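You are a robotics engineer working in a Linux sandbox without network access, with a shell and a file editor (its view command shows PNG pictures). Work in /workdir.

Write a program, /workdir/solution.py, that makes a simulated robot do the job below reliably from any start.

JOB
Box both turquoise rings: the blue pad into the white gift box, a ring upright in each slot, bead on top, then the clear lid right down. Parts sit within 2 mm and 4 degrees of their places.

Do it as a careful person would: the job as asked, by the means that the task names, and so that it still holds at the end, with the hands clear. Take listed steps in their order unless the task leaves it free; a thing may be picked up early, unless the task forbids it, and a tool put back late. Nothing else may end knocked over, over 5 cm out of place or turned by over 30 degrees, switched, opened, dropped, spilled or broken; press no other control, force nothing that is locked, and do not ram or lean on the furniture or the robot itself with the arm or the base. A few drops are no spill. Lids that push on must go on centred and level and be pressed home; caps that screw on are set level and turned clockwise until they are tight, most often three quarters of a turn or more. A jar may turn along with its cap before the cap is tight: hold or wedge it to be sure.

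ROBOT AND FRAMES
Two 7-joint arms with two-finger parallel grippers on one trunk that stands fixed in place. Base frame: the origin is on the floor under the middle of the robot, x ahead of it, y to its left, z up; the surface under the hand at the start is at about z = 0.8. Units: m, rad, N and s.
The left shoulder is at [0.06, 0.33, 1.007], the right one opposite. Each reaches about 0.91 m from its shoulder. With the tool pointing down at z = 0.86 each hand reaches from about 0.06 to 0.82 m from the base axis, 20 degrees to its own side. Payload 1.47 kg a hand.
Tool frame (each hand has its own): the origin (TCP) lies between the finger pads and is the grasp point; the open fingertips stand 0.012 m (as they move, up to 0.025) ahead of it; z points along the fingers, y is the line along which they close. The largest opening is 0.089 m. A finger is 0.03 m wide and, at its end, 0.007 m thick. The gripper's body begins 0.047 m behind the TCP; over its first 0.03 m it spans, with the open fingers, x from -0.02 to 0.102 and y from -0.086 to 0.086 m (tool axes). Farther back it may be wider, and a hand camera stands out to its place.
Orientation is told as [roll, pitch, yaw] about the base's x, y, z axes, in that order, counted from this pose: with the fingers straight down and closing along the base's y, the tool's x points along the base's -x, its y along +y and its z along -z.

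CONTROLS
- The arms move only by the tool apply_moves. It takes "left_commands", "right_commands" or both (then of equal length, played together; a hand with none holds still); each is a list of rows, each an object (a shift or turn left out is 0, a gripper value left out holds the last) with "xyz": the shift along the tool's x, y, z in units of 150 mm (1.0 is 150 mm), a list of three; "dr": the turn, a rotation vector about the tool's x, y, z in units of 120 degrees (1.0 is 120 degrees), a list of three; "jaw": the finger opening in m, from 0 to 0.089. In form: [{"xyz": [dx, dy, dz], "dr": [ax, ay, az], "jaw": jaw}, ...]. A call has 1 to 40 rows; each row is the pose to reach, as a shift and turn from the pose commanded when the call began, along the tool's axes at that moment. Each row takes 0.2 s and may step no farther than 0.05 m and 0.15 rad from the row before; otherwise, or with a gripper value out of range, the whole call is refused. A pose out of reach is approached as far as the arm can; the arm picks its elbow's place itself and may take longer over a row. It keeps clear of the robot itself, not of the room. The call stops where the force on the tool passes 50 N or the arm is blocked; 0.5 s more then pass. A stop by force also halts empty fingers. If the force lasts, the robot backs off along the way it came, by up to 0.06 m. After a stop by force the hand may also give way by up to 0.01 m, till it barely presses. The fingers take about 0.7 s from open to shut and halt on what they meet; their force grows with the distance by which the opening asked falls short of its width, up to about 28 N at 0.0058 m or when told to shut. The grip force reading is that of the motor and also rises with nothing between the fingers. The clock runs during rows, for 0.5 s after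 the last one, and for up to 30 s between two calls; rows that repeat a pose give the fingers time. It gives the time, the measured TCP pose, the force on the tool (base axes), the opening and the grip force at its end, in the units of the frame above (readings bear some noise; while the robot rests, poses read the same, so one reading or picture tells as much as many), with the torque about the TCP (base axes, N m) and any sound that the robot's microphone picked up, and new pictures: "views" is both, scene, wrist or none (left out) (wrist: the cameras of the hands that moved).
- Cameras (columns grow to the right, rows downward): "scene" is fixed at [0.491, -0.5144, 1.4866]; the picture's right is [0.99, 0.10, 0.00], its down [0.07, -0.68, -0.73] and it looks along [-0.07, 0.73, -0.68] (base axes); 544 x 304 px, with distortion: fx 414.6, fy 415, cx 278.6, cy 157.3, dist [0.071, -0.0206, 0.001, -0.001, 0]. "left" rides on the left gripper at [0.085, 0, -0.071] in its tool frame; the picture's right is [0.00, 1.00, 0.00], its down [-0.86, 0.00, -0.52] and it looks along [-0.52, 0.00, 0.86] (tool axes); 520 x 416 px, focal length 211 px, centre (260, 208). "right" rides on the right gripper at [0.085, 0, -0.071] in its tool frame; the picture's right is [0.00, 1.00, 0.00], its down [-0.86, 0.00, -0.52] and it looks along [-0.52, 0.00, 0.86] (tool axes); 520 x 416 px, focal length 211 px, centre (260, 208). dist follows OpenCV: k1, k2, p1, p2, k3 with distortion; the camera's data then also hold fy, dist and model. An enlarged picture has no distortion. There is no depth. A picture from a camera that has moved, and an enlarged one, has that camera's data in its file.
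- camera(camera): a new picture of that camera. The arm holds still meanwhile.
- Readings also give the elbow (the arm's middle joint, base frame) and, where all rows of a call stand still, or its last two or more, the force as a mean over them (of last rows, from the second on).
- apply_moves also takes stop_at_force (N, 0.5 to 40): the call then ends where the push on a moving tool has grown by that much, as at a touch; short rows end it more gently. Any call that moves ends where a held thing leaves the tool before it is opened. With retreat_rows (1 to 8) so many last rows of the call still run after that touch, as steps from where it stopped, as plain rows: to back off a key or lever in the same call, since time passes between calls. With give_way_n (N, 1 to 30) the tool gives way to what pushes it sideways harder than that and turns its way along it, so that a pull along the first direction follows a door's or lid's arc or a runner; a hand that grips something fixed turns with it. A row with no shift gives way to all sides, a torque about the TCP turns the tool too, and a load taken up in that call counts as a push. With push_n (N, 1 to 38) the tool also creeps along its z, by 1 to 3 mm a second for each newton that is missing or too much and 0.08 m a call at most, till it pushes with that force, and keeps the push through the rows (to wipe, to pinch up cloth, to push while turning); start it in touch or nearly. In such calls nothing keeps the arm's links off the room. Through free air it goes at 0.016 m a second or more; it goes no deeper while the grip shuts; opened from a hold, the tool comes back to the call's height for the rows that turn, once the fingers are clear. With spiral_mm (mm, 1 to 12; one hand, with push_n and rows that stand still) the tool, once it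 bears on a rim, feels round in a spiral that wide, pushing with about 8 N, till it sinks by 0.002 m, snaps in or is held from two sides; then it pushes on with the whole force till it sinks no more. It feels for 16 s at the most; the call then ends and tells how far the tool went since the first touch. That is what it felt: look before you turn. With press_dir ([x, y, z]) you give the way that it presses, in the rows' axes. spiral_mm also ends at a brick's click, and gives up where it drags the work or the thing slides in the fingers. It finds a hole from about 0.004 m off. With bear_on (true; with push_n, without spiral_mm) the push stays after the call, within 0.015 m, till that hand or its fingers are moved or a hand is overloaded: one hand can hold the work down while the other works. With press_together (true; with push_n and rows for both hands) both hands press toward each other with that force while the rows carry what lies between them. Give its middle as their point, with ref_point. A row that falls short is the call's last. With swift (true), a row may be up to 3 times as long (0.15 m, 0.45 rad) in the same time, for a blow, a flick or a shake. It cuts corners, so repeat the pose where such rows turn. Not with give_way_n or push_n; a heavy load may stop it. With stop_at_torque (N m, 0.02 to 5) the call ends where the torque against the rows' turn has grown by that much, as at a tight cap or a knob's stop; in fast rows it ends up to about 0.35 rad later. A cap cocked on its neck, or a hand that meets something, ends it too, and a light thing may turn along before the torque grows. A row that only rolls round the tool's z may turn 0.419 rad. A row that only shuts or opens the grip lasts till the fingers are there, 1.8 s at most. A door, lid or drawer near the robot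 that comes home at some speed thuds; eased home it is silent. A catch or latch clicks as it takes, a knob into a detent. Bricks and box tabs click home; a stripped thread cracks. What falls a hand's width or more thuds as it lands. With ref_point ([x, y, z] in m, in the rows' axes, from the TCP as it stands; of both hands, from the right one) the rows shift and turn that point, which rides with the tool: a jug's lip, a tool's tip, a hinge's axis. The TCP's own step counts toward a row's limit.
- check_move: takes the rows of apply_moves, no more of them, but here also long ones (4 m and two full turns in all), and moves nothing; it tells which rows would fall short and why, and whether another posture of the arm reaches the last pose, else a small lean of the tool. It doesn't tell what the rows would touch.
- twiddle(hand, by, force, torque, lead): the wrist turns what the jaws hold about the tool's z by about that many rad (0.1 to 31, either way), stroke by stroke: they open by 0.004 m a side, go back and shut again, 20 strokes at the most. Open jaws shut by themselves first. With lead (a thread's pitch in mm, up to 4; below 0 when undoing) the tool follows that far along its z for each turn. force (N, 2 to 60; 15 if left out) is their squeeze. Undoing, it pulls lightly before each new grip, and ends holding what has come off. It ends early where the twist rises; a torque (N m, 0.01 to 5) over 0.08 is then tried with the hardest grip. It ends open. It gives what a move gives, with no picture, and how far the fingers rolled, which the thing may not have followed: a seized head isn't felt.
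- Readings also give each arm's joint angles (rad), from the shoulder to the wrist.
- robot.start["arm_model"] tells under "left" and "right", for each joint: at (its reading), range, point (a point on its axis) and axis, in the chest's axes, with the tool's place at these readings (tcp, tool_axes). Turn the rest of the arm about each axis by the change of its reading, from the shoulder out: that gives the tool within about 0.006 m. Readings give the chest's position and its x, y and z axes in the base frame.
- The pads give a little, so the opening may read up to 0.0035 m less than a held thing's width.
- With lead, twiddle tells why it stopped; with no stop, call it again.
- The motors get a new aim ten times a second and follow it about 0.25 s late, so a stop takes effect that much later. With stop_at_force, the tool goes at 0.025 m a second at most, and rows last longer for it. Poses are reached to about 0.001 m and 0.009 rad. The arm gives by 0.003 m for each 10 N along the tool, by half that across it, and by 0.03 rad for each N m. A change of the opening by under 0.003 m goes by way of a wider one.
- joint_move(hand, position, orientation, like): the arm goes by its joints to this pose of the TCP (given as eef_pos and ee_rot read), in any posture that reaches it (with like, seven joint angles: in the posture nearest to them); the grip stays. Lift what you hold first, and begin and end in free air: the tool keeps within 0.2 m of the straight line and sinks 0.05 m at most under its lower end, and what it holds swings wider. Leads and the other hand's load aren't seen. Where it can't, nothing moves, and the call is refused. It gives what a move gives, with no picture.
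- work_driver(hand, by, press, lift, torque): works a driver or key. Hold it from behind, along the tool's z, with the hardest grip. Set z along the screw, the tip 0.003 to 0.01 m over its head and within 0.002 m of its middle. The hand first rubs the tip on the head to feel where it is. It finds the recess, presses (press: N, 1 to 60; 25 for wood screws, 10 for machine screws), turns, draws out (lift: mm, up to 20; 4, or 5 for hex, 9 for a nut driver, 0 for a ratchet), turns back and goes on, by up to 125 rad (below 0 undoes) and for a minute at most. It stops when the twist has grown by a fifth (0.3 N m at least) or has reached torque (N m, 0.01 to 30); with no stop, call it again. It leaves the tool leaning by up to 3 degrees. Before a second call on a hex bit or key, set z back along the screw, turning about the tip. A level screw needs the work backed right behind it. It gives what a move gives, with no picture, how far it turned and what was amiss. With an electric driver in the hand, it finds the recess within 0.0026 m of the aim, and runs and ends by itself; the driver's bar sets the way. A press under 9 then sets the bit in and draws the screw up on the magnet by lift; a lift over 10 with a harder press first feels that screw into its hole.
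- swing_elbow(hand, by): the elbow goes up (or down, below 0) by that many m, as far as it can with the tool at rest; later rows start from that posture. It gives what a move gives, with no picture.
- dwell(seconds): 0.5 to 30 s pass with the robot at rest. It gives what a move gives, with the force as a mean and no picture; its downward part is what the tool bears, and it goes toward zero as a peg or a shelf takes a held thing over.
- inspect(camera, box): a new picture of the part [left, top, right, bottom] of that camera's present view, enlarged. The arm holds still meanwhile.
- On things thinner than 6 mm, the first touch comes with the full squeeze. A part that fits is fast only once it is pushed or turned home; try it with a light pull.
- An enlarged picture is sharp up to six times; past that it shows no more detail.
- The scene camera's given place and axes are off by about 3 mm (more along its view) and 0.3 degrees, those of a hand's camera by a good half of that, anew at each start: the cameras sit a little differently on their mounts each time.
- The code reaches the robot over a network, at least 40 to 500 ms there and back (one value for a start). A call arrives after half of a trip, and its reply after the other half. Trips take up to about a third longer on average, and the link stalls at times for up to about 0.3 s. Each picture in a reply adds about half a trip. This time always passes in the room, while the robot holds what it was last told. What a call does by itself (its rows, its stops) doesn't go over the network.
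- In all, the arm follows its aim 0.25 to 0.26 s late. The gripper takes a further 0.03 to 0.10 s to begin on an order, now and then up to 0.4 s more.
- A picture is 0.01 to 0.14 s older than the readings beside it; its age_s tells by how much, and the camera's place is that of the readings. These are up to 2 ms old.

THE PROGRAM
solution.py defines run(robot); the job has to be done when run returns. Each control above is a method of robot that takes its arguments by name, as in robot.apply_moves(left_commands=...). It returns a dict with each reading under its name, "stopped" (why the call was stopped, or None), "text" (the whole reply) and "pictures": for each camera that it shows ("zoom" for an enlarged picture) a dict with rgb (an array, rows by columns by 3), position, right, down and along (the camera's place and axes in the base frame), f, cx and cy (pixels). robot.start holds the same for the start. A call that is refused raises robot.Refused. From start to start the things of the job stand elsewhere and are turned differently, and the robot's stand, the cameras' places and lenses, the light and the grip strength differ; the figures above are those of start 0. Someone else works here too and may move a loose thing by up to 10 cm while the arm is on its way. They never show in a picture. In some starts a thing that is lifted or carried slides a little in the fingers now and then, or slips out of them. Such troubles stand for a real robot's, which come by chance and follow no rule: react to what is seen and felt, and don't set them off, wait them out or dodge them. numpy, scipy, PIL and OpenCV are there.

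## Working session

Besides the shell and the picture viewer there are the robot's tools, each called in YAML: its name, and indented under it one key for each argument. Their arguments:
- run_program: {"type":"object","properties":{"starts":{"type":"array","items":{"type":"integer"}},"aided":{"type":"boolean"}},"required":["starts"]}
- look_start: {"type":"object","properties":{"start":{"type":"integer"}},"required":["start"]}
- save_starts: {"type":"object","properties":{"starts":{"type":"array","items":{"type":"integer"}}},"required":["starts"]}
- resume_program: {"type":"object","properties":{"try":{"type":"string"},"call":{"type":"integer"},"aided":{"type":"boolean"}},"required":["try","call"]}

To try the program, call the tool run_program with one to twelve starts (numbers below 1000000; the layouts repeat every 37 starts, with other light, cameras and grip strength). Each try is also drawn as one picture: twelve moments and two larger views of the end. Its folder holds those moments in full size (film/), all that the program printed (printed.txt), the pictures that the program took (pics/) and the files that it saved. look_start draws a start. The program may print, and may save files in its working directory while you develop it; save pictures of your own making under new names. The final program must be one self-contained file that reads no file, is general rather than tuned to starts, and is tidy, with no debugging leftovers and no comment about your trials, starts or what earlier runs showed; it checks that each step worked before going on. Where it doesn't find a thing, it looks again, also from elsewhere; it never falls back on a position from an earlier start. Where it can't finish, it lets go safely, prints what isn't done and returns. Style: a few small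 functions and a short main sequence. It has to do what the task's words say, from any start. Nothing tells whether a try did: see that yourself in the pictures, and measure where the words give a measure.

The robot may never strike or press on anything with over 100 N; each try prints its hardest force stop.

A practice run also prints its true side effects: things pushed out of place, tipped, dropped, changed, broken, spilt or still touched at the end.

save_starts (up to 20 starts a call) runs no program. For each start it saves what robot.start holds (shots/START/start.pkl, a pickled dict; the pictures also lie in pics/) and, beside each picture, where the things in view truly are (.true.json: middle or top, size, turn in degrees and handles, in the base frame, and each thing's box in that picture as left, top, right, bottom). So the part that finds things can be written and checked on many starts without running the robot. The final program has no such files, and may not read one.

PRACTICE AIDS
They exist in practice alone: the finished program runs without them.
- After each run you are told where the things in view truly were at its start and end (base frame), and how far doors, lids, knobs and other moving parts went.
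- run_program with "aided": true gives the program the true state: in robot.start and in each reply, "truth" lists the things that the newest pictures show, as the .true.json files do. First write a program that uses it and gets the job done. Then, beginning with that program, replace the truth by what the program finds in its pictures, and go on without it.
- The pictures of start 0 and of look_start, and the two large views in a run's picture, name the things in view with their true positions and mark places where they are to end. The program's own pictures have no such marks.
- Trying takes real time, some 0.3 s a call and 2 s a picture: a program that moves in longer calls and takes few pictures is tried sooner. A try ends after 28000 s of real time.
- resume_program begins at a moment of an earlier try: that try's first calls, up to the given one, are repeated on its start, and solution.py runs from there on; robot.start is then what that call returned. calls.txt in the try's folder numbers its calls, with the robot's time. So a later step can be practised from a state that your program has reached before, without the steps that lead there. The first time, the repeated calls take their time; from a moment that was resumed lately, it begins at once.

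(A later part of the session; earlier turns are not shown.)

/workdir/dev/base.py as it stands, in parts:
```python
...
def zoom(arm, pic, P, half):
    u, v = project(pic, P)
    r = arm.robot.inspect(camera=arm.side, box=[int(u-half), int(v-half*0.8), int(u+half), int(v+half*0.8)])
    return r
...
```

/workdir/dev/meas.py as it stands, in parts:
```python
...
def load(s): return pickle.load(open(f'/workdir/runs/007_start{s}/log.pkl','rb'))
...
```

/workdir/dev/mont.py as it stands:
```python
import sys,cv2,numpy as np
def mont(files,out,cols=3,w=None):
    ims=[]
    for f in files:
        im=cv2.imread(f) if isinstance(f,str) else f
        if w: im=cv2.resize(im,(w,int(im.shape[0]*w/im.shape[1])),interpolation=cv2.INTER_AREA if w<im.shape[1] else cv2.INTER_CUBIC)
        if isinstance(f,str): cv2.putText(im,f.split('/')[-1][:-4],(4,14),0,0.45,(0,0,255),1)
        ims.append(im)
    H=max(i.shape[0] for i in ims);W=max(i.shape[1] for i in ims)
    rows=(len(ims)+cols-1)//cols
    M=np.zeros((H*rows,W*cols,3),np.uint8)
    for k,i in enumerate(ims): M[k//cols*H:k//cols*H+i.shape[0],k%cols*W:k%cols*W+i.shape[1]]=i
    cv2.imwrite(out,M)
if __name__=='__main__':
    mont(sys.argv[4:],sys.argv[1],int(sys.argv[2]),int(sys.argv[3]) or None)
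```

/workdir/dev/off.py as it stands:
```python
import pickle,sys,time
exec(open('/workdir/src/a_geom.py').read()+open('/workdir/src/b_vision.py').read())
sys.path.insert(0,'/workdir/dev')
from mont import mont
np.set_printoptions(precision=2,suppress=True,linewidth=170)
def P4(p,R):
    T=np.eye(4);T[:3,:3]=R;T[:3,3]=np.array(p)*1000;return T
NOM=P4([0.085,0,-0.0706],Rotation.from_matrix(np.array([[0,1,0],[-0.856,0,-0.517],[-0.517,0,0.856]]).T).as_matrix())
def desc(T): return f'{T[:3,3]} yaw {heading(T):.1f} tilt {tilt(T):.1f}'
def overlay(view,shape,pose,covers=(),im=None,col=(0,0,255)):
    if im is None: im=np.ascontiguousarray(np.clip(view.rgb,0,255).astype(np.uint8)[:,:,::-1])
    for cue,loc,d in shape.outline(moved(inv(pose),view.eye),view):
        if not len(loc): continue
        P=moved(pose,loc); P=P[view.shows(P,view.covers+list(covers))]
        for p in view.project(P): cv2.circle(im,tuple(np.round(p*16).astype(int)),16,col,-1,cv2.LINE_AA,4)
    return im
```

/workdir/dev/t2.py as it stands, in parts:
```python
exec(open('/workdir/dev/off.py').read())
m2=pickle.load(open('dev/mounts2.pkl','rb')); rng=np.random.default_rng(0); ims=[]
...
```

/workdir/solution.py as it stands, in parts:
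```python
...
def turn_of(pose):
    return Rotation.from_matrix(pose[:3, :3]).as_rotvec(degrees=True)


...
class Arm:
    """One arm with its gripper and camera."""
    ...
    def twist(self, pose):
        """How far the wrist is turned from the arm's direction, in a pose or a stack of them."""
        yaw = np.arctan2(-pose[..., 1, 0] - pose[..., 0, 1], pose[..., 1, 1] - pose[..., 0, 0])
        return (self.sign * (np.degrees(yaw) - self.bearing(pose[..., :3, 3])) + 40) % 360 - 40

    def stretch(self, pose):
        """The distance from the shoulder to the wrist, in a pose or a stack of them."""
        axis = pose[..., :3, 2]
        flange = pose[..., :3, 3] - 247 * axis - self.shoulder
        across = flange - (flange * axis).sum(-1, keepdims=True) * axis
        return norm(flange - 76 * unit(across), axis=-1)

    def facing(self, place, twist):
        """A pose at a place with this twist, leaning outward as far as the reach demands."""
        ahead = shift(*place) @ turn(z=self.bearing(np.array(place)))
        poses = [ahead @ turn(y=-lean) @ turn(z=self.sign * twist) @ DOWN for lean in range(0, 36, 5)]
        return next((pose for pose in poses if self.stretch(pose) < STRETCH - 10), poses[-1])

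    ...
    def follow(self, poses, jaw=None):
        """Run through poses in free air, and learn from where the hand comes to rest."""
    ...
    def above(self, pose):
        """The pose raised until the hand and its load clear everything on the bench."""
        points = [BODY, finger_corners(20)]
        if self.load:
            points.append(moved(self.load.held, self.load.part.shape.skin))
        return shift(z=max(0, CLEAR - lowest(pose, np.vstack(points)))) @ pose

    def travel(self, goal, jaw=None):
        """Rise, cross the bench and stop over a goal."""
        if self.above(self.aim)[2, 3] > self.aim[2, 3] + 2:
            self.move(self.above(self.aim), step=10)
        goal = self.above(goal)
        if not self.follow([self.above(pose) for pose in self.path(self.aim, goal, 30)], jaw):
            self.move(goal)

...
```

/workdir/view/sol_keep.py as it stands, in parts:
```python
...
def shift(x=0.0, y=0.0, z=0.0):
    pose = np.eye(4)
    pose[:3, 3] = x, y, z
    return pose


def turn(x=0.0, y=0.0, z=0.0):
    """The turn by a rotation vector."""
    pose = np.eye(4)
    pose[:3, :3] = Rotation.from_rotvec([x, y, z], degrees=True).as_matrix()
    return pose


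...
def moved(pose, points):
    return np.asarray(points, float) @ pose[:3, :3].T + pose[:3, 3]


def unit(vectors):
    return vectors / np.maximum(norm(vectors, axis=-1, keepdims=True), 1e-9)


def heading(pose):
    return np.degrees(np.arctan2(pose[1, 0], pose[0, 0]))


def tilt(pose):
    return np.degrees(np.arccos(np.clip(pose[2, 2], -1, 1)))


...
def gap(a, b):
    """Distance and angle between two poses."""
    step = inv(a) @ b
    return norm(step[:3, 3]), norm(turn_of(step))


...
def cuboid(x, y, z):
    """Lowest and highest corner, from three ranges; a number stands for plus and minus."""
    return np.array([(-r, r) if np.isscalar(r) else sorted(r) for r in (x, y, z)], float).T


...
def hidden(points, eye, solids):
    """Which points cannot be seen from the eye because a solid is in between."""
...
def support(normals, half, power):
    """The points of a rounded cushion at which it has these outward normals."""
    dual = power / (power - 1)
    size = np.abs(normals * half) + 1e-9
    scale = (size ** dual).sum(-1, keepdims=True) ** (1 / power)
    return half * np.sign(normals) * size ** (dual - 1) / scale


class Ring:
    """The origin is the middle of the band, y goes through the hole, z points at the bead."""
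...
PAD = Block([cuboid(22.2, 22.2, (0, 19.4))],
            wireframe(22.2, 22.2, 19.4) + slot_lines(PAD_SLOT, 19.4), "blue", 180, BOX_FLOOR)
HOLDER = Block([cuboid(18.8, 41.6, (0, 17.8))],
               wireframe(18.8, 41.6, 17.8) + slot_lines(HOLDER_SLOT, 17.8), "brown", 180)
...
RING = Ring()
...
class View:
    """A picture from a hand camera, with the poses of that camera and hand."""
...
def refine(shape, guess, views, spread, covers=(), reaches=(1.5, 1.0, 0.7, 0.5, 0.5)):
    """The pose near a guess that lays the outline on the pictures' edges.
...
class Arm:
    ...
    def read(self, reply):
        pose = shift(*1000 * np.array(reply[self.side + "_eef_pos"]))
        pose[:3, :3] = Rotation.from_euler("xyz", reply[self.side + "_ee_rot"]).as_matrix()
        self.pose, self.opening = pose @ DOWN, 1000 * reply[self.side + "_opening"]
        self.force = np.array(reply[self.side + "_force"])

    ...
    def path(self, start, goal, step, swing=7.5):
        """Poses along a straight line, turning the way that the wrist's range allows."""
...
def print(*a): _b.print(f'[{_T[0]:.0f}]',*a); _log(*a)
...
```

View /workdir/view/a.png

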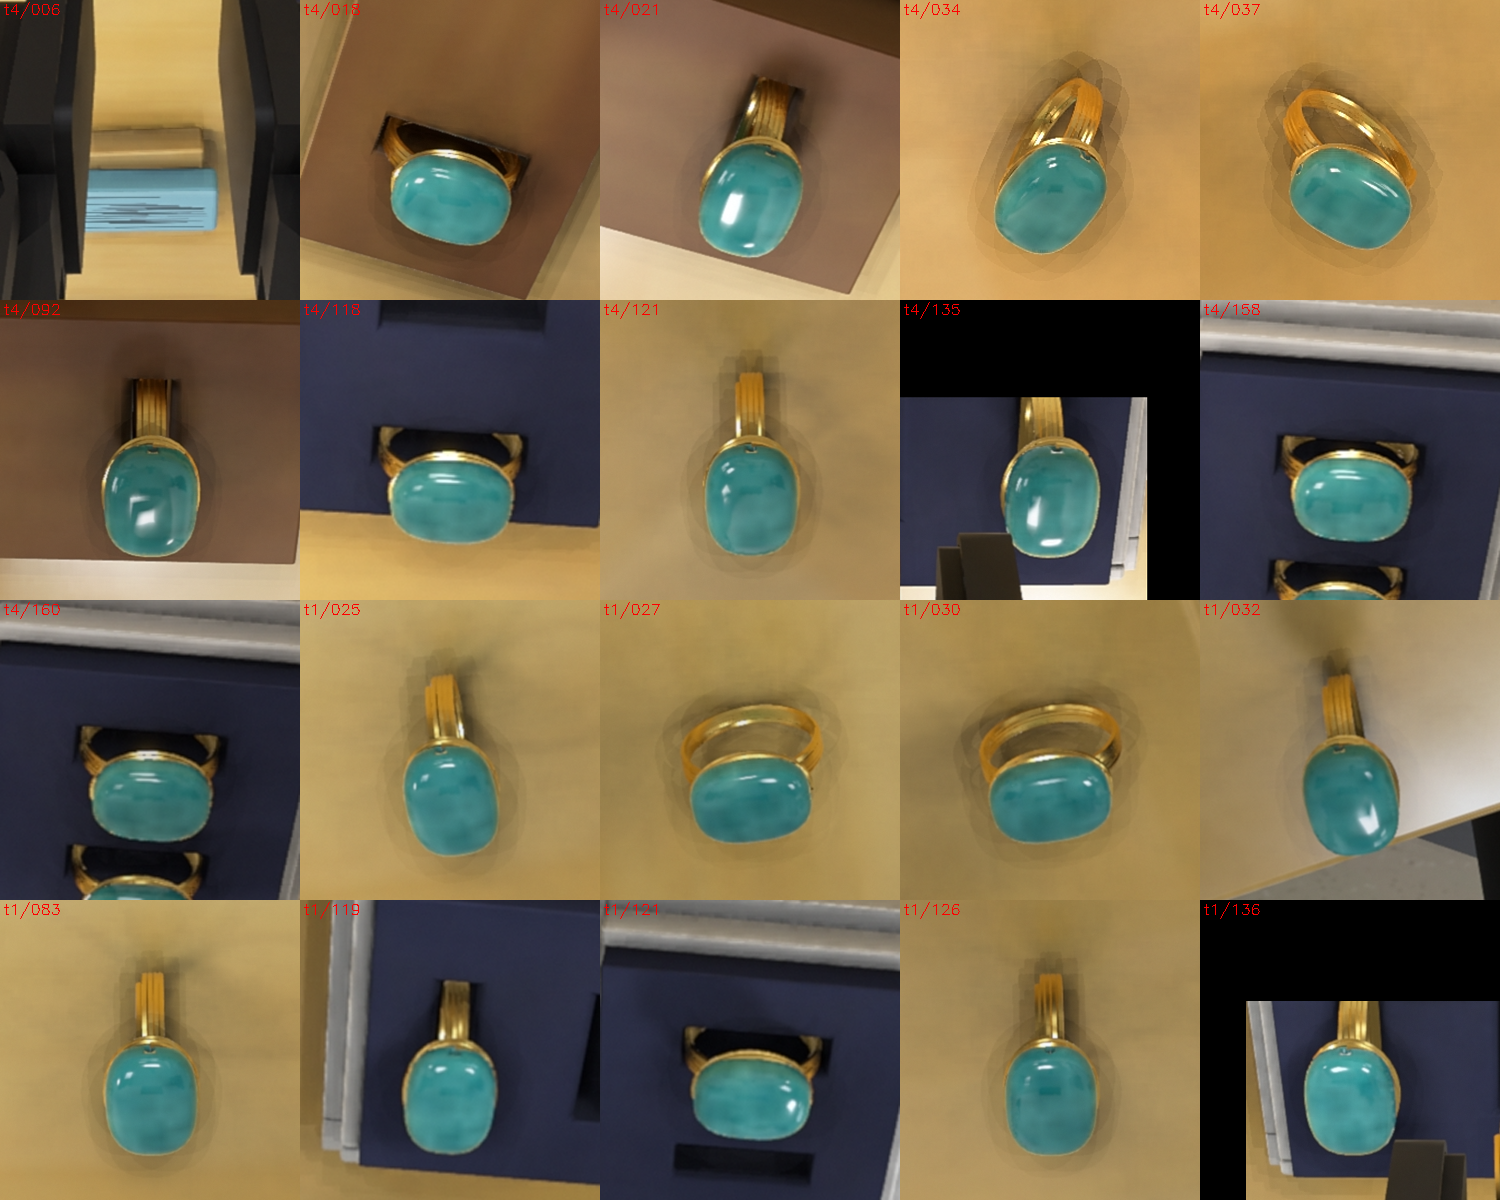

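```bash
cd /workdir && cat runs/016_start4/pics/018_zoom.json; echo; head -30 runs/016_start4/calls.txt; ls shots | tr '\n' ' '; python3 -c "
import json;d=json.load(open('shots/4/pics/000_scene.true.json'));print([t for t in (d if isinstance(d,list) else d['things']) if 'ring' in t['name']])"; head -30 runs/016_start4/trace.txt | cut -c1-150
```

```text
{"position": [0.4684, -0.038, 0.9462], "right": [-0.2093, 0.9779, -0.0001], "down": [0.8373, 0.1792, 0.5165], "along": [0.5051, 0.1079, -0.8563], "f": 1106.3, "cx": 262.6, "cy": 215.9, "age_s": 0.023}
1 2.6 s apply_moves
2 5.2 s apply_moves
3 6.3 s apply_moves
4 8.1 s apply_moves
5 8.1 s inspect
6 9.7 s apply_moves
7 9.8 s inspect
8 11.3 s apply_moves
9 11.4 s camera
10 12.1 s inspect
11 13.9 s inspect
12 16.0 s inspect
13 17.2 s inspect
14 20.2 s apply_moves
15 20.2 s inspect
16 23.9 s apply_moves
17 23.9 s inspect
18 29.5 s apply_moves
19 30.7 s apply_moves
20 33.5 s apply_moves
21 35.6 s apply_moves
22 35.7 s inspect
23 37.3 s apply_moves
24 37.3 s inspect
25 39.7 s apply_moves
26 40.8 s apply_moves
27 40.9 s inspect
28 44.5 s apply_moves
29 45.8 s apply_moves
30 45.8 s inspect
0 1 10 11 12 13 14 15 16 17 18 19 2 20 21 22 23 24 25 26 27 28 29 3 30 31 32 33 34 35 36 4 5 6 7 8 9 [{'name': 'turquoise ring', 'centre': [0.451, 0.063, 0.813], 'size': [0.02, 0.011, 0.026], 'yaw': -49.0, 'tilt': 0, 'foot_top_z': [0.8, 0.826], 'box': [288, 243, 299, 255]}, {'name': 'turquoise ring', 'centre': [0.545, -0.027, 0.82], 'size': [0.02, 0.011, 0.026], 'yaw': -97.0, 'tilt': 0, 'foot_top_z': [0.807, 0.833], 'box': [222, 230, 229, 242]}, {'name': 'ring holder', 'centre': [0.525, -0.024, 0.809], 'size': [0.038, 0.084, 0.018], 'yaw': -97.0, 'tilt': 0, 'foot_top_z': [0.8, 0.818], 'box': [212, 221, 261, 255]}]
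[10] cal right True [ 85.63  -2.33 -73.85]
[11]   fit pad [668.11  -8.84 799.27] yaw 60.3 tilt 0.3 q 0.94 1 0.1s
[11]   fit holder [524.01 -23.81 800.31] yaw 82.7 tilt 0.0 q 0.9 1 1.0s
[11]   fit box [ 585.66 -129.56  800.3 ] yaw -2.8 tilt 0.0 q 0.93 1 0.1s
[11]   fit lid [ 465.09 -104.17  800.75] yaw 48.8 tilt 1.0 q 1.0 1 0.7s
[24]   fit ring [545.28 -26.68 816.58] yaw 84.1 tilt 0.0 [545.27 -26.68 829.38] q 0.98 2.0s
[37] cal left True [ 84.39  -1.89 -69.46]
[46]   fit ring [451.    62.82 809.55] yaw 130.7 tilt 0.0 [451.    62.82 822.35] q 0.92 2.1s
[61]   fit pad [667.74  -9.18 799.92] yaw 60.2 tilt 0.4 q 0.93 2 0.2s
[68]   fit box [ 586.28 -129.9   800.23] yaw -2.9 tilt 0.0 q 0.81 2 1.1s
[68] ROUTE pad right to box cost 5.6 w 45 gc 0.0 open 53 ['(tw147 ln8 st582)', '(tw113 ln8 st480)'] 0.0s
[74]   fit pad [667.81  -9.59 799.78] yaw 60.2 tilt 0.5 q 1.0 1 0.1s
[79]    feel [-0.44 -0.74 -0.03] F [0.1 0.1 0.4] 
[81]    feel [-1.34 -0.24 -0.33] F [-0.3  0.2 -0.2] 
[82]    settle [-0.44 -0.64  0.17] 0.38
[84]  took pad 45.1
[89]   in hand [ 0.16 -0.02 -0.22] [-0.03  0.1  -0.09] q 0.98 open 45.1
[89]   fit box [ 586.54 -129.83  800.3 ] yaw -2.8 tilt 0.0 q 0.86 1 0.6s
[94]    feel [ 1.71 -0.29  0.04] F [0.3 0.7 0.2] 
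[102]    settle [ 0.41  0.31 -0.16] 0.37
[105]    feel [ 0.31 -0.59  0.94] F [-0.6  0.3  0. ] 
[114]   fit box [ 586.82 -130.78  800.24] yaw -2.7 tilt 0.0 q 0.86 2 1.0s
[114]   fit pad [ 586.61 -130.87  803.79] yaw 86.8 tilt 0.3 q 0.92 2 1.7s
[114] SEATED pad [-0.1   0.2  -0.25] [ 0.07 -0.26 -0.45]
[114] ROUTE first ring right to pad cost 0.6 w 11 gc 0.0 open 19 ['(tw127 ln0 st504)', '(tw113 ln0 st505)'] 0.1s
[124]    feel [0.09 0.25 0.2 ] F [0.2 1.  1.1] 
[125]    feel [0.09 0.25 0.7 ] F [-0.5 -0.2 -0.9] 
[125]    settle [0.09 0.25 0.7 ] 0.25
[127]  took first ring 10.9
[130]   in hand [ 0.17  0.07 -0.17] [-0.05  0.01 -0.02] q 0.88 open 10.9
```

```bash
cd /workdir && cat > dev/ds.py <<'E'
# dataset of upright ring view pairs from old runs
exec(open('/workdir/dev/off.py').read())
import glob,re,json,os
def nums(s): return np.array(s.split(),float)
def load_view(f,mount,opening=88):
    j=json.load(open(f[:-3]+'json')); cam=P4(j['position'],Rotation.from_matrix(np.array([j['right'],j['down'],j['along']]).T).as_matrix())
    tool=cam@inv(NOM); cam=cam.copy(); cam[:3,3]=moved(tool,mount)
    j['rgb']=cv2.imread(f)[:,:,::-1]
    return (j,cam,tool,opening)
if __name__=='__main__':
  data=[]
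  for d in sorted(glob.glob('runs/01[3-6]_*')):
    if not os.path.exists(d+'/trace.txt'): continue
    st=int(d.split('start')[1])%37
    tr=json.load(open(f'shots/{st}/pics/000_scene.true.json')); tr=tr if isinstance(tr,list) else tr['things']
    zt=[float(l.split()[1]) for l in open(d+'/calls.txt') if 'inspect' in l]; zs=sorted(glob.glob(d+'/pics/*zoom.png'))
    if len(zt)!=len(zs): print('skip',d,len(zt),len(zs)); continue
    mounts=[];pad=None;holder=None
    for l in open(d+'/trace.txt'):
        T=float(l[1:l.index(']')]); B=re.findall(r'\[([^\]]*)\]',l)
        if ' cal ' in l: mounts.append(nums(B[1]))
        for nm in('pad','holder'):
            if f'fit {nm} ' in l:
                p=shift(*nums(B[1]))@turn(z=float(l.split('yaw')[1].split()[0]))
                if nm=='pad': pad=p
                else: holder=p
        if 'fit ring [' in l and 'tilt 0.' in l and float(l.split(' q ')[1].split()[0])>.75:
            pose=shift(*nums(B[1]))@turn(z=float(l.split('yaw')[1].split()[0]))
            k=max(i for i,t in enumerate(zt) if t<=T+1)
            covers=[(p,s.solids) for p,s in((pad,PAD),(holder,HOLDER)) if p is not None]
            bestv=None
            for m in mounts:
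                raw=[load_view(zs[i],m) for i in(k-1,k)]
                f=refine(RING,pose,[View(*r) for r in raw],(1,1,1,.05,.05,3),covers)
                sc=f.quality-gap(f.pose,pose)[0]*.2
                if bestv is None or sc>bestv[0]: bestv=(sc,raw,f)
            if bestv[2].quality<.7: continue
            kind=None
            if pad is not None and norm(pad[:2,3]-pose[:2,3])<13: kind,yaw='pad',heading(pad)
            for t in tr:
                if t['name']=='turquoise ring' and norm(np.array(t['centre'][:2])*1000-pose[:2,3])<2 and T<100: kind,yaw=('holder' if t['centre'][2]>.817 else 'table'),t['yaw']
            if kind: data.append(dict(run=d[5:],T=T,raw=bestv[1],pose=bestv[2].pose,covers=covers,kind=kind,yaw=yaw))
  print(len(data),Counter(x['kind'] for x in data)); pickle.dump(data,open('dev/rings.pkl','wb'))
E
python3 dev/ds.py
cat > dev/t9.py <<'E'
exec(open('/workdir/dev/off.py').read())
data=pickle.load(open('dev/rings.pkl','rb'))
for x in data: x['views']=[View(*r) for r in x['raw']]
class Coil(Ring):
    def __init__(s,p,wire,end,rad=9.2,half=1.45): s.p,s.wire,s.end,s.band_radius,s.half=p,wire,end,rad,half
    def outline(self, eye, view):
        out=Ring.outline(self,eye,view)[:1]
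        line, directions = self.band(36)
        ang=np.linspace(-140,140,36)
        extra=(abs(ang)>self.end)*abs(self.p)/2
        mid=self.p*ang/360-np.sign(self.p*ang)*extra
        half=np.c_[np.full(36,self.wire),self.half+extra]
        across = unit(np.cross(directions, eye - line))
        section = support(np.c_[(across * unit(line)).sum(1), across[:, 1]],half,3.0)
        edge = section[:, :1] * unit(line) + section[:, 1:] * [0, 1, 0]
        line=line+mid[:,None]*[0,1,0]
        band, directions = np.vstack([line + edge, line - edge]), np.vstack([directions] * 2)
        seen = ~hidden(band, eye, [cuboid(7.8, 5.8, (9.5, 15.5))])
        return out+[("colour", band[seen], directions[seen])]
def ev(shape):
    R={}
    for x in data:
        for dy in(-3,3):
            g=shift(*x['pose'][:3,3])@turn(z=x['yaw']+dy)
            f=refine(shape,g,x['views'],(1,1,1,.05,.05,6),x['covers'])
            free=refine(shape,g,x['views'],(2,2,2,6,6,6),x['covers'])
            R.setdefault(x['kind'],[]).append(((heading(f.pose)-x['yaw']+90)%180-90,f.quality,tilt(free.pose)))
    return ' | '.join(f'{k} yaw {np.mean(v,0)[0]:+.1f}±{np.std(v,0)[0]:.1f} q {np.mean(v,0)[1]:.3f} tilt {np.mean(v,0)[2]:.1f}' for k,v in sorted(R.items()))
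if __name__=='__main__':
  print('now',ev(RING))
  for p in(1,-1):
    for end in(60,80,100): print(p,end,ev(Coil(p,.6,end)),flush=True)
E
python3 dev/t9.py
```

```text
53 Counter({'pad': 33, 'table': 17, 'holder': 3})
now holder yaw +0.3±0.9 q 0.976 tilt 1.2 | pad yaw +0.2±1.8 q 0.910 tilt 1.3 | table yaw -0.4±0.5 q 0.924 tilt 0.4
1 60 holder yaw -0.3±0.6 q 0.990 tilt 0.8 | pad yaw -0.0±1.0 q 0.912 tilt 0.9 | table yaw +0.2±0.6 q 0.922 tilt 0.4
1 80 holder yaw -0.3±0.6 q 0.990 tilt 0.8 | pad yaw -0.0±1.0 q 0.912 tilt 0.9 | table yaw +0.2±0.6 q 0.934 tilt 0.4
1 100 holder yaw -0.2±0.4 q 0.988 tilt 0.7 | pad yaw +0.0±1.1 q 0.913 tilt 0.9 | table yaw +0.4±0.6 q 0.930 tilt 0.4
-1 60 holder yaw +1.1±0.6 q 0.988 tilt 1.0 | pad yaw +1.7±1.2 q 0.911 tilt 1.2 | table yaw +0.4±0.9 q 0.892 tilt 0.7
-1 80 holder yaw +1.1±0.6 q 0.988 tilt 1.0 | pad yaw +1.7±1.2 q 0.911 tilt 1.2 | table yaw +0.0±1.1 q 0.902 tilt 0.7
-1 100 holder yaw +1.0±0.6 q 0.976 tilt 1.0 | pad yaw +1.5±1.3 q 0.910 tilt 1.1 | table yaw -0.6±0.8 q 0.905 tilt 0.6
```

```bash
cd /workdir && cat > dev/t10.py <<'E'
exec(open('/workdir/dev/t9.py').read().split("if __name__")[0])
for a in [(1,.6,85,9.2,1.45),(1,.5,85,9.2,1.45),(1,.5,85,9.2,1.5),(1,.5,85,9.3,1.5),(1,.5,85,9.4,1.5),(1,.6,85,9.4,1.5),(.9,.5,85,9.3,1.35),(1.1,.5,85,9.3,1.6),(1.,.7,85,9.3,1.5)]: print(a,ev(Coil(*a)),flush=True)
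E
python3 dev/t10.py; grep -n "band(" src/*.py
```

```text
(1, 0.6, 85, 9.2, 1.45) holder yaw -0.3±0.6 q 0.990 tilt 0.8 | pad yaw -0.0±1.0 q 0.912 tilt 0.9 | table yaw +0.3±0.6 q 0.935 tilt 0.4
(1, 0.5, 85, 9.2, 1.45) holder yaw -0.4±0.6 q 0.992 tilt 0.8 | pad yaw -0.1±1.0 q 0.913 tilt 0.9 | table yaw +0.3±0.6 q 0.934 tilt 0.3
(1, 0.5, 85, 9.2, 1.5) holder yaw -0.3±0.6 q 0.980 tilt 0.9 | pad yaw -0.1±1.0 q 0.907 tilt 1.0 | table yaw +0.3±0.6 q 0.934 tilt 0.4
(1, 0.5, 85, 9.3, 1.5) holder yaw -0.5±0.7 q 0.983 tilt 0.9 | pad yaw -0.1±1.0 q 0.901 tilt 1.0 | table yaw +0.4±0.6 q 0.923 tilt 0.5
(1, 0.5, 85, 9.4, 1.5) holder yaw -0.5±0.8 q 0.963 tilt 1.0 | pad yaw +0.1±1.0 q 0.904 tilt 1.2 | table yaw +0.4±0.7 q 0.910 tilt 0.7
(1, 0.6, 85, 9.4, 1.5) holder yaw -0.5±0.8 q 0.958 tilt 1.0 | pad yaw +0.0±1.1 q 0.899 tilt 1.2 | table yaw +0.3±0.6 q 0.897 tilt 0.7
(0.9, 0.5, 85, 9.3, 1.35) holder yaw -0.7±0.7 q 0.995 tilt 0.7 | pad yaw -0.1±1.0 q 0.918 tilt 0.9 | table yaw +0.2±0.8 q 0.927 tilt 0.5
(1.1, 0.5, 85, 9.3, 1.6) holder yaw -0.2±0.7 q 0.965 tilt 0.9 | pad yaw +0.2±1.5 q 0.882 tilt 1.2 | table yaw +0.6±0.5 q 0.897 tilt 0.6
(1.0, 0.7, 85, 9.3, 1.5) holder yaw -0.2±0.6 q 0.958 tilt 1.0 | pad yaw +0.0±1.1 q 0.902 tilt 1.2 | table yaw +0.3±0.6 q 0.913 tilt 0.6
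src/a_geom.py:170:    def band(self, count):
src/a_geom.py:182:        line, directions = self.band(36)
src/b_vision.py:246:    line, directions = RING.band(20)
src/e_plan.py:36:    band = np.vstack([RING.band(60)[0] * 1.06 + [0, y, 0] for y in (-1.5, 1.5)])
```

```bash
cd /workdir && cat src/*.py > solution.py && cat >> solution.py <<'E'

def run(robot):
    np.set_printoptions(precision=2, suppress=True)
    for side in('left','right'):
        if side not in robot.start.get('pictures',{}): robot.start.setdefault('pictures',{})[side]=robot.camera(camera=side)['pictures'][side]
    def say(r): print(r['stopped'],[l for l in r['text'].split('\n') if not l.startswith(('left','chest')) and 'force' not in l and 'torque' not in l and 'opening' not in l])
    say(robot.start)
    arm=Arm(robot,'right')
    am=robot.apply_moves
    def f(**k):
        r=am(**k); say(r); return r
    robot.apply_moves=f
    goal=arm.above(arm.aim); print('goal',goal[:3,3], arm.stretch(goal), arm.twist(goal))
    for _ in range(2):
        arm.follow(arm.path(arm.aim,goal,6)); print('miss',(arm.pose-goal)[:3,3],turn_of(inv(goal)@arm.pose))
E
```

```text
(no output)
```

resume_program:
  try: "016_start7"
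  call: 173

```text
start 7: the program ran to its end; ended at 286 s after 4 calls; force stops 0; side effects: none; picture: runs/018_start7/film.png
truly, at the start (base frame, m): gift box middle [0.612, 0.043, 0.809], turned 78.0 degrees; slotted pad middle [0.488, 0.0, 0.81], turned -112.0 degrees; turquoise ring middle [0.416, -0.017, 0.813], turned 129.0 degrees; turquoise ring middle [0.583, -0.034, 0.813], turned 26.0 degrees; clear lid middle [0.564, -0.165, 0.817], turned 143.0 degrees; drying cloth middle [0.551, 0.203, 0.801]; ring holder middle [0.47, -0.067, 0.809], turned -90.0 degrees; side nippers middle [0.476, -0.444, 0.806], turned 92.0 degrees; side nippers handle middle [0.514, -0.449, 0.806], turned to 25.0 degrees (shut 25.0, open 0.0)
truly, at the end (base frame, m): gift box middle [0.612, 0.044, 0.809], turned 77.0 degrees; slotted pad middle [0.611, 0.044, 0.814], turned -104.0 degrees; turquoise ring middle [0.601, 0.047, 0.826], turned 76.0 degrees; turquoise ring middle [0.622, 0.042, 0.826], turned 74.0 degrees; clear lid middle [0.612, 0.044, 0.829], turned 167.0 degrees; drying cloth middle [0.551, 0.203, 0.801]; ring holder middle [0.47, -0.067, 0.809], turned -90.0 degrees; buffing block middle [0.796, -0.164, 0.824]; wooden block middle [0.806, -0.174, 0.808], turned -86.0 degrees; lamp plug middle [0.938, 0.07, 0.973], turned -90.0 degrees; silver wire spool middle [0.811, -0.322, 0.828], turned -90.0 degrees; lamp cord middle [0.933, -0.242, 0.816]; funnel middle [0.75, 0.45, 0.862], turned -90.0 degrees
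truly, parts that move: side nippers handle turns from 25 (shut) to 0 (open) degrees: 25 at the start, 25 to 25 on the way, 25 at the end
None ['t: 283.3', 'right_eef_pos: [0.6091, 0.044, 0.8835]', 'right_ee_rot: [0.004, 0.044, -1.934]', 'right_joint angles: [3.06, -1.321, -1.581, 1.169, -1.335, 1.614, -0.112]', 'right_elbow: [0.3488, -0.3015, 1.0787]', 'right hand out of reach, approached as far as the arm can: row 1 (row 1: joint 1 at its end (1 is at the shoulder); short by 0.002 m and 0.052 rad)', "right joints allow a turn about the tool's z of: [3.142, -2.967]"]
goal [609.1  44.  883.5] 591.3246135740576 145.0864103434692
None ['t: 284.7', 'right_eef_pos: [0.6091, 0.044, 0.8835]', 'right_ee_rot: [0.004, 0.044, -1.934]', 'right_joint angles: [3.06, -1.321, -1.58, 1.169, -1.335, 1.614, -0.112]', 'right_elbow: [0.3488, -0.3015, 1.0787]', "right joints allow a turn about the tool's z of: [3.142, -2.967]"]
miss [0. 0. 0.] [ 0. -0.  0.]
None ['t: 285.9', 'right_eef_pos: [0.6091, 0.044, 0.8835]', 'right_ee_rot: [0.004, 0.044, -1.934]', 'right_joint angles: [3.06, -1.321, -1.58, 1.169, -1.335, 1.614, -0.112]', 'right_elbow: [0.3488, -0.3015, 1.0787]', "right joints allow a turn about the tool's z of: [3.142, -2.967]"]
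miss [0. 0. 0.] [ 0. -0.  0.]
```

```bash
cd /workdir && cat src/*.py > solution.py && cat >> solution.py <<'E'

def run(robot):
    np.set_printoptions(precision=2, suppress=True)
    last={}
    def say(r,s='right'):
        last.update(r)
        print(r['t'],r['stopped'],r[s+'_eef_pos'],r[s+'_joint angles'],r[s+'_elbow'],[l[:200] for l in r['text'].split('\n') if 'reach' in l])
    say(robot.start)
    arm=Arm(robot,'right')
    am=robot.apply_moves
    def f(**k):
        r=am(**k); say(r); return r
    robot.apply_moves=f
    def tour():
        for p,tw in [((510,-110,1020),25),((610,44,900),140),((650,120,900),140),((650,120,900),30),((650,120,900),270),((400,0,880),270),((400,-150,880),100),((400,-150,880),20),((700,-150,880),20),((360,-300,1050),20)]:
            print('GO',p,tw)
            try: arm.travel(arm.facing(p,tw))
            except Trouble as t: print(t)
    arm.travel(arm.facing((510,-110,1020),25))
    j=np.array(last['right_joint angles']); like=j.copy(); like[0]-=np.pi; like[1]*=-1; like[2]+=np.pi
    try:
        r=robot.joint_move(hand='right',position=last['right_eef_pos'],orientation=last['right_ee_rot'],like=like.tolist()); say(r); arm.read(r); arm.aim=arm.pose
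        print(r['text'][-300:])
    except robot.Refused as e: print('refused',e)
    tour()
E
```

```text
(no output)
```

run_program:
  starts: [7]

```text
start 7: the program ran to its end; ended at 50 s after 22 calls; force stops 0; side effects: none; picture: runs/019_start7/film.png
truly, at the start (base frame, m): gift box middle [0.612, 0.043, 0.809], turned 78.0 degrees; slotted pad middle [0.488, 0.0, 0.81], turned -112.0 degrees; turquoise ring middle [0.416, -0.017, 0.813], turned 129.0 degrees; turquoise ring middle [0.583, -0.034, 0.813], turned 26.0 degrees; clear lid middle [0.564, -0.165, 0.817], turned 143.0 degrees; drying cloth middle [0.551, 0.203, 0.801]; ring holder middle [0.47, -0.067, 0.809], turned -90.0 degrees; side nippers middle [0.476, -0.444, 0.806], turned 92.0 degrees; side nippers handle middle [0.514, -0.449, 0.806], turned to 25.0 degrees (shut 25.0, open 0.0)
truly, at the end (base frame, m): gift box middle [0.612, 0.043, 0.809], turned 78.0 degrees; slotted pad middle [0.488, 0.0, 0.81], turned -112.0 degrees; turquoise ring middle [0.416, -0.017, 0.813], turned 129.0 degrees; turquoise ring middle [0.583, -0.034, 0.813], turned 26.0 degrees; clear lid middle [0.564, -0.165, 0.817], turned 143.0 degrees; side nippers middle [0.476, -0.444, 0.806], turned 92.0 degrees; side nippers handle middle [0.514, -0.449, 0.806], turned to 25.0 degrees (shut 25.0, open 0.0); drying cloth middle [0.551, 0.203, 0.801]; ring holder middle [0.47, -0.067, 0.809], turned -90.0 degrees; round-nose pliers handle middle [0.674, -0.45, 0.806], turned to 18.3 degrees (shut 18.0, open 0.0); round-nose pliers middle [0.704, -0.424, 0.805], turned -32.0 degrees
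truly, parts that move: side nippers handle turns from 25 (shut) to 0 (open) degrees: 25 at the start, 25 to 25 on the way, 25 at the end; round-nose pliers handle turns from 18 (shut) to 0 (open) degrees: 18.3 at the start, 18.3 to 18.3 on the way, 18.3 at the end
6, 2.484, 0.342, 0.468, 1.484, -1.902] [0.2851, -0.1404, 1.0555] ['right hand out of reach, approached as far as the arm can: row 1 (row 1: the arm is stretched; short by 0.001 m and 0.087 rad)']
22.5 None [0.6465, 0.1172, 0.8986] [-2.347, -1.276, 2.482, 0.307, 0.48, 1.501, -1.874] [0.287, -0.1433, 1.0499] ['right hand out of reach, approached as far as the arm can: row 1 (row 1: the arm is stretched; short by 0.001 m and 0.087 rad)']
23.3 None [0.6463, 0.1158, 0.8988] [-2.325, -1.248, 2.475, 0.372, 0.478, 1.482, -1.866] [0.2841, -0.139, 1.0627] ['right hand out of reach, approached as far as the arm can: row 1 (row 1: the arm is stretched; short by 0.001 m and 0.105 rad)']
24.1 None [0.6453, 0.1144, 0.899] [-2.321, -1.237, 2.48, 0.387, 0.478, 1.484, -1.843] [0.2822, -0.1415, 1.0654] ['right hand out of reach, approached as far as the arm can: row 1 (row 1: the arm is stretched; short by 0.001 m and 0.087 rad)']
24.8 None [0.6451, 0.1142, 0.8991] [-2.337, -1.257, 2.485, 0.344, 0.475, 1.501, -1.817] [0.2864, -0.1429, 1.0601] ['right hand out of reach, approached as far as the arm can: row 1 (row 1: the arm is stretched; short by 0.001 m and 0.105 rad)']
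25.7 None [0.6429, 0.1123, 0.8985] [-2.323, -1.223, 2.508, 0.41, 0.461, 1.485, -1.777] [0.2808, -0.1401, 1.0669] ['right hand out of reach, approached as far as the arm can: row 1 (row 1: the arm is stretched; short by 0.002 m and 0.052 rad)']
the right hand did not get where it was sent
GO (400, 0, 880) 270
30.8 None [0.4556, 0.0267, 0.8841] [-1.775, -0.405, 2.423, 1.868, 0.326, 1.021, 0.578] [0.1241, -0.189, 1.2579] []
33.0 None [0.4003, 0.0015, 0.8796] [-1.478, -0.206, 2.222, 2.15, 0.213, 0.878, 1.417] [0.0919, -0.2361, 1.2891] []
GO (400, -150, 880) 100
37.5 None [0.4004, -0.1423, 0.8799] [-1.581, 0.288, 2.1, 2.461, -0.325, 0.852, -1.005] [0.1022, -0.389, 1.2948] []
38.7 None [0.4002, -0.1501, 0.879] [-1.571, 0.319, 2.073, 2.47, -0.368, 0.862, -1.11] [0.1063, -0.3991, 1.2941] []
GO (400, -150, 880) 20
41.9 None [0.4003, -0.1501, 0.8797] [-1.344, 0.524, 1.881, 2.447, -0.614, 0.967, -2.318] [0.1369, -0.4489, 1.2697] []
GO (700, -150, 880) 20
44.9 None [0.7015, -0.1511, 0.8797] [-0.215, 0.967, 0.895, 1.131, -0.724, 1.346, -2.47] [0.3219, -0.3439, 1.1466] []
GO (360, -300, 1050) 20
48.6 None [0.359, -0.3, 1.0477] [-2.033, 0.873, 2.477, 2.328, -0.496, 1.564, -2.25] [0.0028, -0.5226, 1.2251] []
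49.8 None [0.3595, -0.2997, 1.0507] [-2.025, 0.864, 2.47, 2.309, -0.487, 1.578, -2.253] [0.0031, -0.5181, 1.2286] []
```

```bash
cd /workdir && head -16 runs/019_start7/printed.txt | cut -c1-260
```

```text
0.0 None [0.3992, -0.2337, 1.0969] [1.353, -0.651, -0.742, 2.053, -0.422, 1.599, -2.431] [0.064, -0.4806, 1.2624] []
2.4 None [0.509, -0.1101, 1.0204] [1.557, 0.187, -1.19, 1.792, 0.178, 1.286, -2.836] [0.1106, -0.2556, 1.2913] []
6.6 None [0.5088, -0.1101, 1.0205] [-1.539, -0.204, 1.897, 1.794, 0.197, 1.288, -2.852] [0.1056, -0.254, 1.2878] []
ft_torque: [-0.05, 0.02, 0.02]
right_opening: 0.0889
right_gripper_force: 0.2
right_joint angles: [-1.539, -0.204, 1.897, 1.794, 0.197, 1.288, -2.852]
right_elbow: [0.1056, -0.254, 1.2878]
chest position: [0.0002, -0.0001, 1.007]
chest axes: [[1.0, 0.0, -0.0001], [0.0, 1.0, 0.0], [0.0001, 0.0, 1.0]]
GO (510, -110, 1020) 25
7.8 None [0.5103, -0.1106, 1.0203] [-1.546, -0.211, 1.899, 1.791, 0.206, 1.288, -2.859] [0.1079, -0.2502, 1.2908] []
GO (610, 44, 900) 140
11.8 None [0.6112, 0.044, 0.8986] [-2.007, -1.044, 2.044, 1.079, 0.888, 1.464, -1.07] [0.2148, -0.1094, 1.1348] []
GO (650, 120, 900) 140
13.6 None [0.6496, 0.1202, 0.9002] [-2.063, -1.033, 2.265, 1.004, 0.819, 1.134, -1.016] [0.2226, -0.1119, 1.1286] []
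```

```bash
cd /workdir && cat src/*.py > solution.py && cat >> solution.py <<'E'

def run(robot):
    np.set_printoptions(precision=2, suppress=True)
    last={}
    out=open('trace.txt','w')
    def say(tag,r,s):
        print(tag,r['t'],r['stopped'],np.array(r[s+'_eef_pos'])*1000,np.array(r[s+'_joint angles']),np.array(r[s+'_elbow']),[l[:200] for l in r['text'].split('\n') if 'reach' in l],file=out,flush=True)
    am=robot.apply_moves
    def f(**k):
        r=am(**k); last.update(r); return r
    robot.apply_moves=f
    for side in('right','left'):
        arm=Arm(robot,side); say('start',robot.start,side)
        def swing():
            r=robot.swing_elbow(hand=side,by=0.3); say('   swing',r,side); arm.read(r)
            return r
        print(swing()['text'][-400:],file=out)
        for p,tw in [((510,-110,1020),25),((610,44,900),140),((650,120,900),140),((620,60,900),30),((620,60,900),270),((400,0,880),270),((400,-150,880),100),((400,-150,880),20),((700,-150,880),20),((500,-100,880),200),((360,-300,1050),20)]:
            p=(p[0],-arm.sign*p[1],p[2])
            try: arm.travel(arm.facing(p,tw))
            except Trouble as t: print(t,file=out)
            say(f'tw{tw}',last,side)
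            if side=='right': swing()
E
```

```text
(no output)
```

run_program:
  starts: [7]

```text
start 7: the program ran to its end; ended at 108 s after 43 calls; force stops 0; side effects: none; picture: runs/020_start7/film.png
truly, at the start (base frame, m): gift box middle [0.612, 0.043, 0.809], turned 78.0 degrees; slotted pad middle [0.488, 0.0, 0.81], turned -112.0 degrees; turquoise ring middle [0.416, -0.017, 0.813], turned 129.0 degrees; turquoise ring middle [0.583, -0.034, 0.813], turned 26.0 degrees; clear lid middle [0.564, -0.165, 0.817], turned 143.0 degrees; drying cloth middle [0.551, 0.203, 0.801]; ring holder middle [0.47, -0.067, 0.809], turned -90.0 degrees; side nippers middle [0.476, -0.444, 0.806], turned 92.0 degrees; side nippers handle middle [0.514, -0.449, 0.806], turned to 25.0 degrees (shut 25.0, open 0.0)
truly, at the end (base frame, m): gift box middle [0.612, 0.043, 0.809], turned 78.0 degrees; slotted pad middle [0.488, 0.0, 0.81], turned -112.0 degrees; turquoise ring middle [0.416, -0.017, 0.813], turned 129.0 degrees; turquoise ring middle [0.583, -0.034, 0.813], turned 26.0 degrees; clear lid middle [0.564, -0.165, 0.817], turned 143.0 degrees; side nippers middle [0.476, -0.444, 0.806], turned 92.0 degrees; side nippers handle middle [0.514, -0.449, 0.806], turned to 25.0 degrees (shut 25.0, open 0.0); drying cloth middle [0.551, 0.203, 0.801]; ring holder middle [0.47, -0.067, 0.809], turned -90.0 degrees; round-nose pliers handle middle [0.674, -0.45, 0.806], turned to 18.3 degrees (shut 18.0, open 0.0); round-nose pliers middle [0.704, -0.424, 0.805], turned -32.0 degrees
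truly, parts that move: side nippers handle turns from 25 (shut) to 0 (open) degrees: 25 at the start, 25 to 25 on the way, 25 at the end; round-nose pliers handle turns from 18 (shut) to 0 (open) degrees: 18.3 at the start, 18.3 to 18.3 on the way, 18.3 at the end
```

```bash
cd /workdir && cut -c1-230 runs/020_start7/trace.txt | sed 's/  */ /g'
```

```text
start 0.0 None [ 399.2 -233.7 1096.9] [ 1.35 -0.65 -0.74 2.05 -0.42 1.6 -2.43] [ 0.06 -0.48 1.26] []
 swing 1.3 None [ 399.3 -233.5 1096.7] [ 0.85 -0.47 -0.43 2.07 -0.19 1.51 -2.67] [ 0.01 -0.41 1.29] ['right hand out of reach, approached as far as the arm can: row 1']
 0.0]
right_force: [0.7, 1.2, -0.3]
right_ft_torque: [-0.03, -0.02, 0.03]
right_opening: 0.0889
right_gripper_force: 0.1
right_joint angles: [0.852, -0.473, -0.433, 2.072, -0.194, 1.508, -2.669]
right_elbow: [0.0145, -0.4132, 1.2886]
right hand out of reach, approached as far as the arm can: row 1
chest position: [0.0001, -0.0, 1.007]
chest axes: [[1.0, 0.0, 0.0], [0.0, 1.0, 0.0], [0.0, 0.0, 1.0]]
tw25 3.7 None [ 509.4 -109.6 1020.3] [ 0.91 0.09 -0.47 1.8 0.04 1.27 -2.73] [ 0.12 -0.29 1.29] []
 swing 4.5 None [ 509.3 -109.8 1020. ] [ 0.91 0.09 -0.47 1.8 0.04 1.27 -2.73] [ 0.12 -0.29 1.29] ['right hand out of reach, approached as far as the arm can: row 1']
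tw140 8.5 None [611.6 45. 899.3] [ 0.91 0.83 -0.54 1.11 0.41 1.29 -0.89] [ 0.23 -0.15 1.17] []
 swing 9.5 None [611.6 44.9 899.4] [ 0.84 0.81 -0.41 1.12 0.31 1.27 -0.85] [ 0.24 -0.16 1.17] ['right hand out of reach, approached as far as the arm can: row 1']
tw140 11.1 None [651.6 120.1 900.1] [ 0.85 0.9 -0.37 1.03 0.34 1. -0.84] [ 0.25 -0.15 1.15] []
 swing 12.2 None [651.6 120.4 901. ] [ 0.68 0.86 -0.05 1.04 0.04 0.98 -0.72] [ 0.26 -0.17 1.16] ['right hand out of reach, approached as far as the arm can: row 1']
tw30 16.6 None [618.9 59.5 900.7] [ 0.42 0.76 0.3 1.19 -0.23 1.14 -2.5 ] [ 0.27 -0.22 1.19] []
 swing 17.4 None [619. 59.6 900.7] [ 0.42 0.76 0.3 1.19 -0.23 1.14 -2.5 ] [ 0.27 -0.22 1.19] ['right hand out of reach, approached as far as the arm can: row 1']
tw270 25.8 None [619.3 60.2 899.9] [ 0.83 0.77 -0.36 1.18 0.28 1.15 1.44] [ 0.24 -0.17 1.18] []
 swing 26.9 None [619.4 60.1 900.4] [ 0.68 0.74 -0.12 1.19 0.09 1.13 1.52] [ 0.25 -0.19 1.19] ['right hand out of reach, approached as far as the arm can: row 1']
tw270 29.5 None [399. 0.2 879.7] [ 0.83 0.12 -0.06 2.16 0.01 0.86 1.57] [ 0.12 -0.27 1.29] []
 swing 30.3 None [398.9 0.1 879.6] [ 0.83 0.12 -0.06 2.16 0.01 0.86 1.57] [ 0.12 -0.27 1.29] ['right hand out of reach, approached as far as the arm can: row 1']
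tw100 36.1 None [ 400.1 -150.2 879.9] [ 0.68 -0.16 -0.19 2.48 -0.04 0.81 -1.36] [ 0.07 -0.34 1.3 ] []
 swing 36.9 None [ 400.1 -150.2 879.9] [ 0.68 -0.16 -0.19 2.48 -0.04 0.81 -1.36] [ 0.07 -0.34 1.3 ] ['right hand out of reach, approached as far as the arm can: row 1']
tw20 40.1 None [ 399.4 -149.5 880. ] [ 0.78 -0.17 -0.29 2.48 -0.07 0.82 -2.74] [ 0.07 -0.34 1.31] []
 swing 41.0 None [ 399.4 -149.5 880. ] [ 0.78 -0.17 -0.29 2.48 -0.07 0.82 -2.74] [ 0.07 -0.34 1.31] ['right hand out of reach, approached as far as the arm can: row 1']
tw20 44.1 None [ 700.3 -151.4 879.3] [ 0.47 0.8 -0.33 1.17 0.25 1.22 -2.92] [ 0.29 -0.24 1.18] []
 swing 45.0 None [ 700.1 -151.4 879.3] [ 0.47 0.8 -0.33 1.17 0.25 1.22 -2.92] [ 0.29 -0.24 1.18] ['right hand out of reach, approached as far as the arm can: row 1']
tw200 51.1 None [500.3 -99.8 878.7] [ 1.45 0.36 -1.04 2.06 0.4 0.93 0.06] [ 0.12 -0.21 1.27] []
 swing 52.1 None [ 500.6 -100. 878.8] [ 1.31 0.29 -0.88 2.06 0.29 0.91 0.14] [ 0.13 -0.23 1.28] ['right hand out of reach, approached as far as the arm can: row 1']
tw20 58.1 None [ 360.3 -298.6 1050.3] [ 1.33 -1. -0.75 2.29 -0.61 1.68 -2.1 ] [ 0.04 -0.56 1.19] []
 swing 59.6 None [ 360.3 -298.6 1050.3] [ 0.52 -0.64 -0.3 2.34 -0.18 1.43 -2.59] [-0.05 -0.41 1.27] ['right hand out of reach, approached as far as the arm can: row 1']
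start 0.0 None [ 367.9 133.9 1078.3] [ 0.95 -0.41 -0.3 2.1 -0.12 1.43 -2.46] [0.03 0.4 1.3 ] []
 swing 60.4 None [ 367.8 134. 1078.3] [ 0.95 -0.41 -0.3 2.1 -0.12 1.43 -2.46] [0.03 0.4 1.3 ] ['left hand out of reach, approached as far as the arm can: row 1']
eef_pos: [0.3604, -0.2986, 1.0506]
right_ee_rot: [0.0, 0.0, -0.249]
right_force: [-1.2, -1.5, -0.6]
right_ft_torque: [0.02, 0.02, -0.01]
right_opening: 0.0889
right_gripper_force: 0.0
right_joint angles: [0.522, -0.646, -0.304, 2.34, -0.183, 1.428, -2.59]
right_elbow: [-0.0489, -0.4123, 1.2697]
chest position: [0.0001, -0.0001, 1.007]
chest axes: [[1.0, 0.0, 0.0], [0.0, 1.0, 0.0], [0.0, 0.0, 1.0]]
tw25 62.6 None [ 511. 110.9 1021.1] [ 0.88 0.09 -0.44 1.79 0.04 1.27 -2.74] [0.13 0.29 1.29] []
tw140 66.6 None [609.8 -45. 899.4] [ 0.93 0.83 -0.57 1.13 0.43 1.29 -0.9 ] [0.23 0.15 1.17] []
tw140 68.2 None [ 649.1 -120.7 900.1] [ 0.93 0.92 -0.51 1.02 0.47 1.04 -0.89] [0.24 0.14 1.15] []
tw30 72.5 None [619.5 -60. 899.4] [ 0.77 0.75 -0.25 1.19 0.19 1.13 -2.72] [0.24 0.17 1.19] []
tw270 80.9 None [619.5 -60.4 899.9] [ 1.11 0.93 -0.89 1.15 0.72 1.26 1.25] [0.21 0.12 1.15] []
tw270 83.5 None [400.2 0.1 878.4] [ 1.96 0.37 -1.26 2.15 0.44 0.93 1.25] [0.06 0.2 1.27] []
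tw100 89.3 None [399.8 150.5 880.6] [ 1.82 -0.57 -1.28 2.44 -0.66 1. -0.89] [0.15 0.46 1.26] []
tw20 92.5 None [399.8 150.5 880.1] [ 1.96 -0.88 -1.33 2.41 -0.92 1.21 -2.09] [0.19 0.52 1.21] []
tw20 95.7 None [700.4 149.9 880.5] [ 2.84 -1.11 -1.95 1.1 -0.99 1.48 -2.38] [0.33 0.36 1.12] []
tw200 101.8 None [499.3 99.6 880.5] [ 2.61 -0.38 -2.05 2.05 -0.42 0.95 0.65] [0.2 0.36 1.27] []
tw20 107.9 None [ 360.3 299.8 1050. ] [ 1.54 -1.18 -0.78 2.27 -0.74 1.83 -1.94] [0.09 0.59 1.15] []
```

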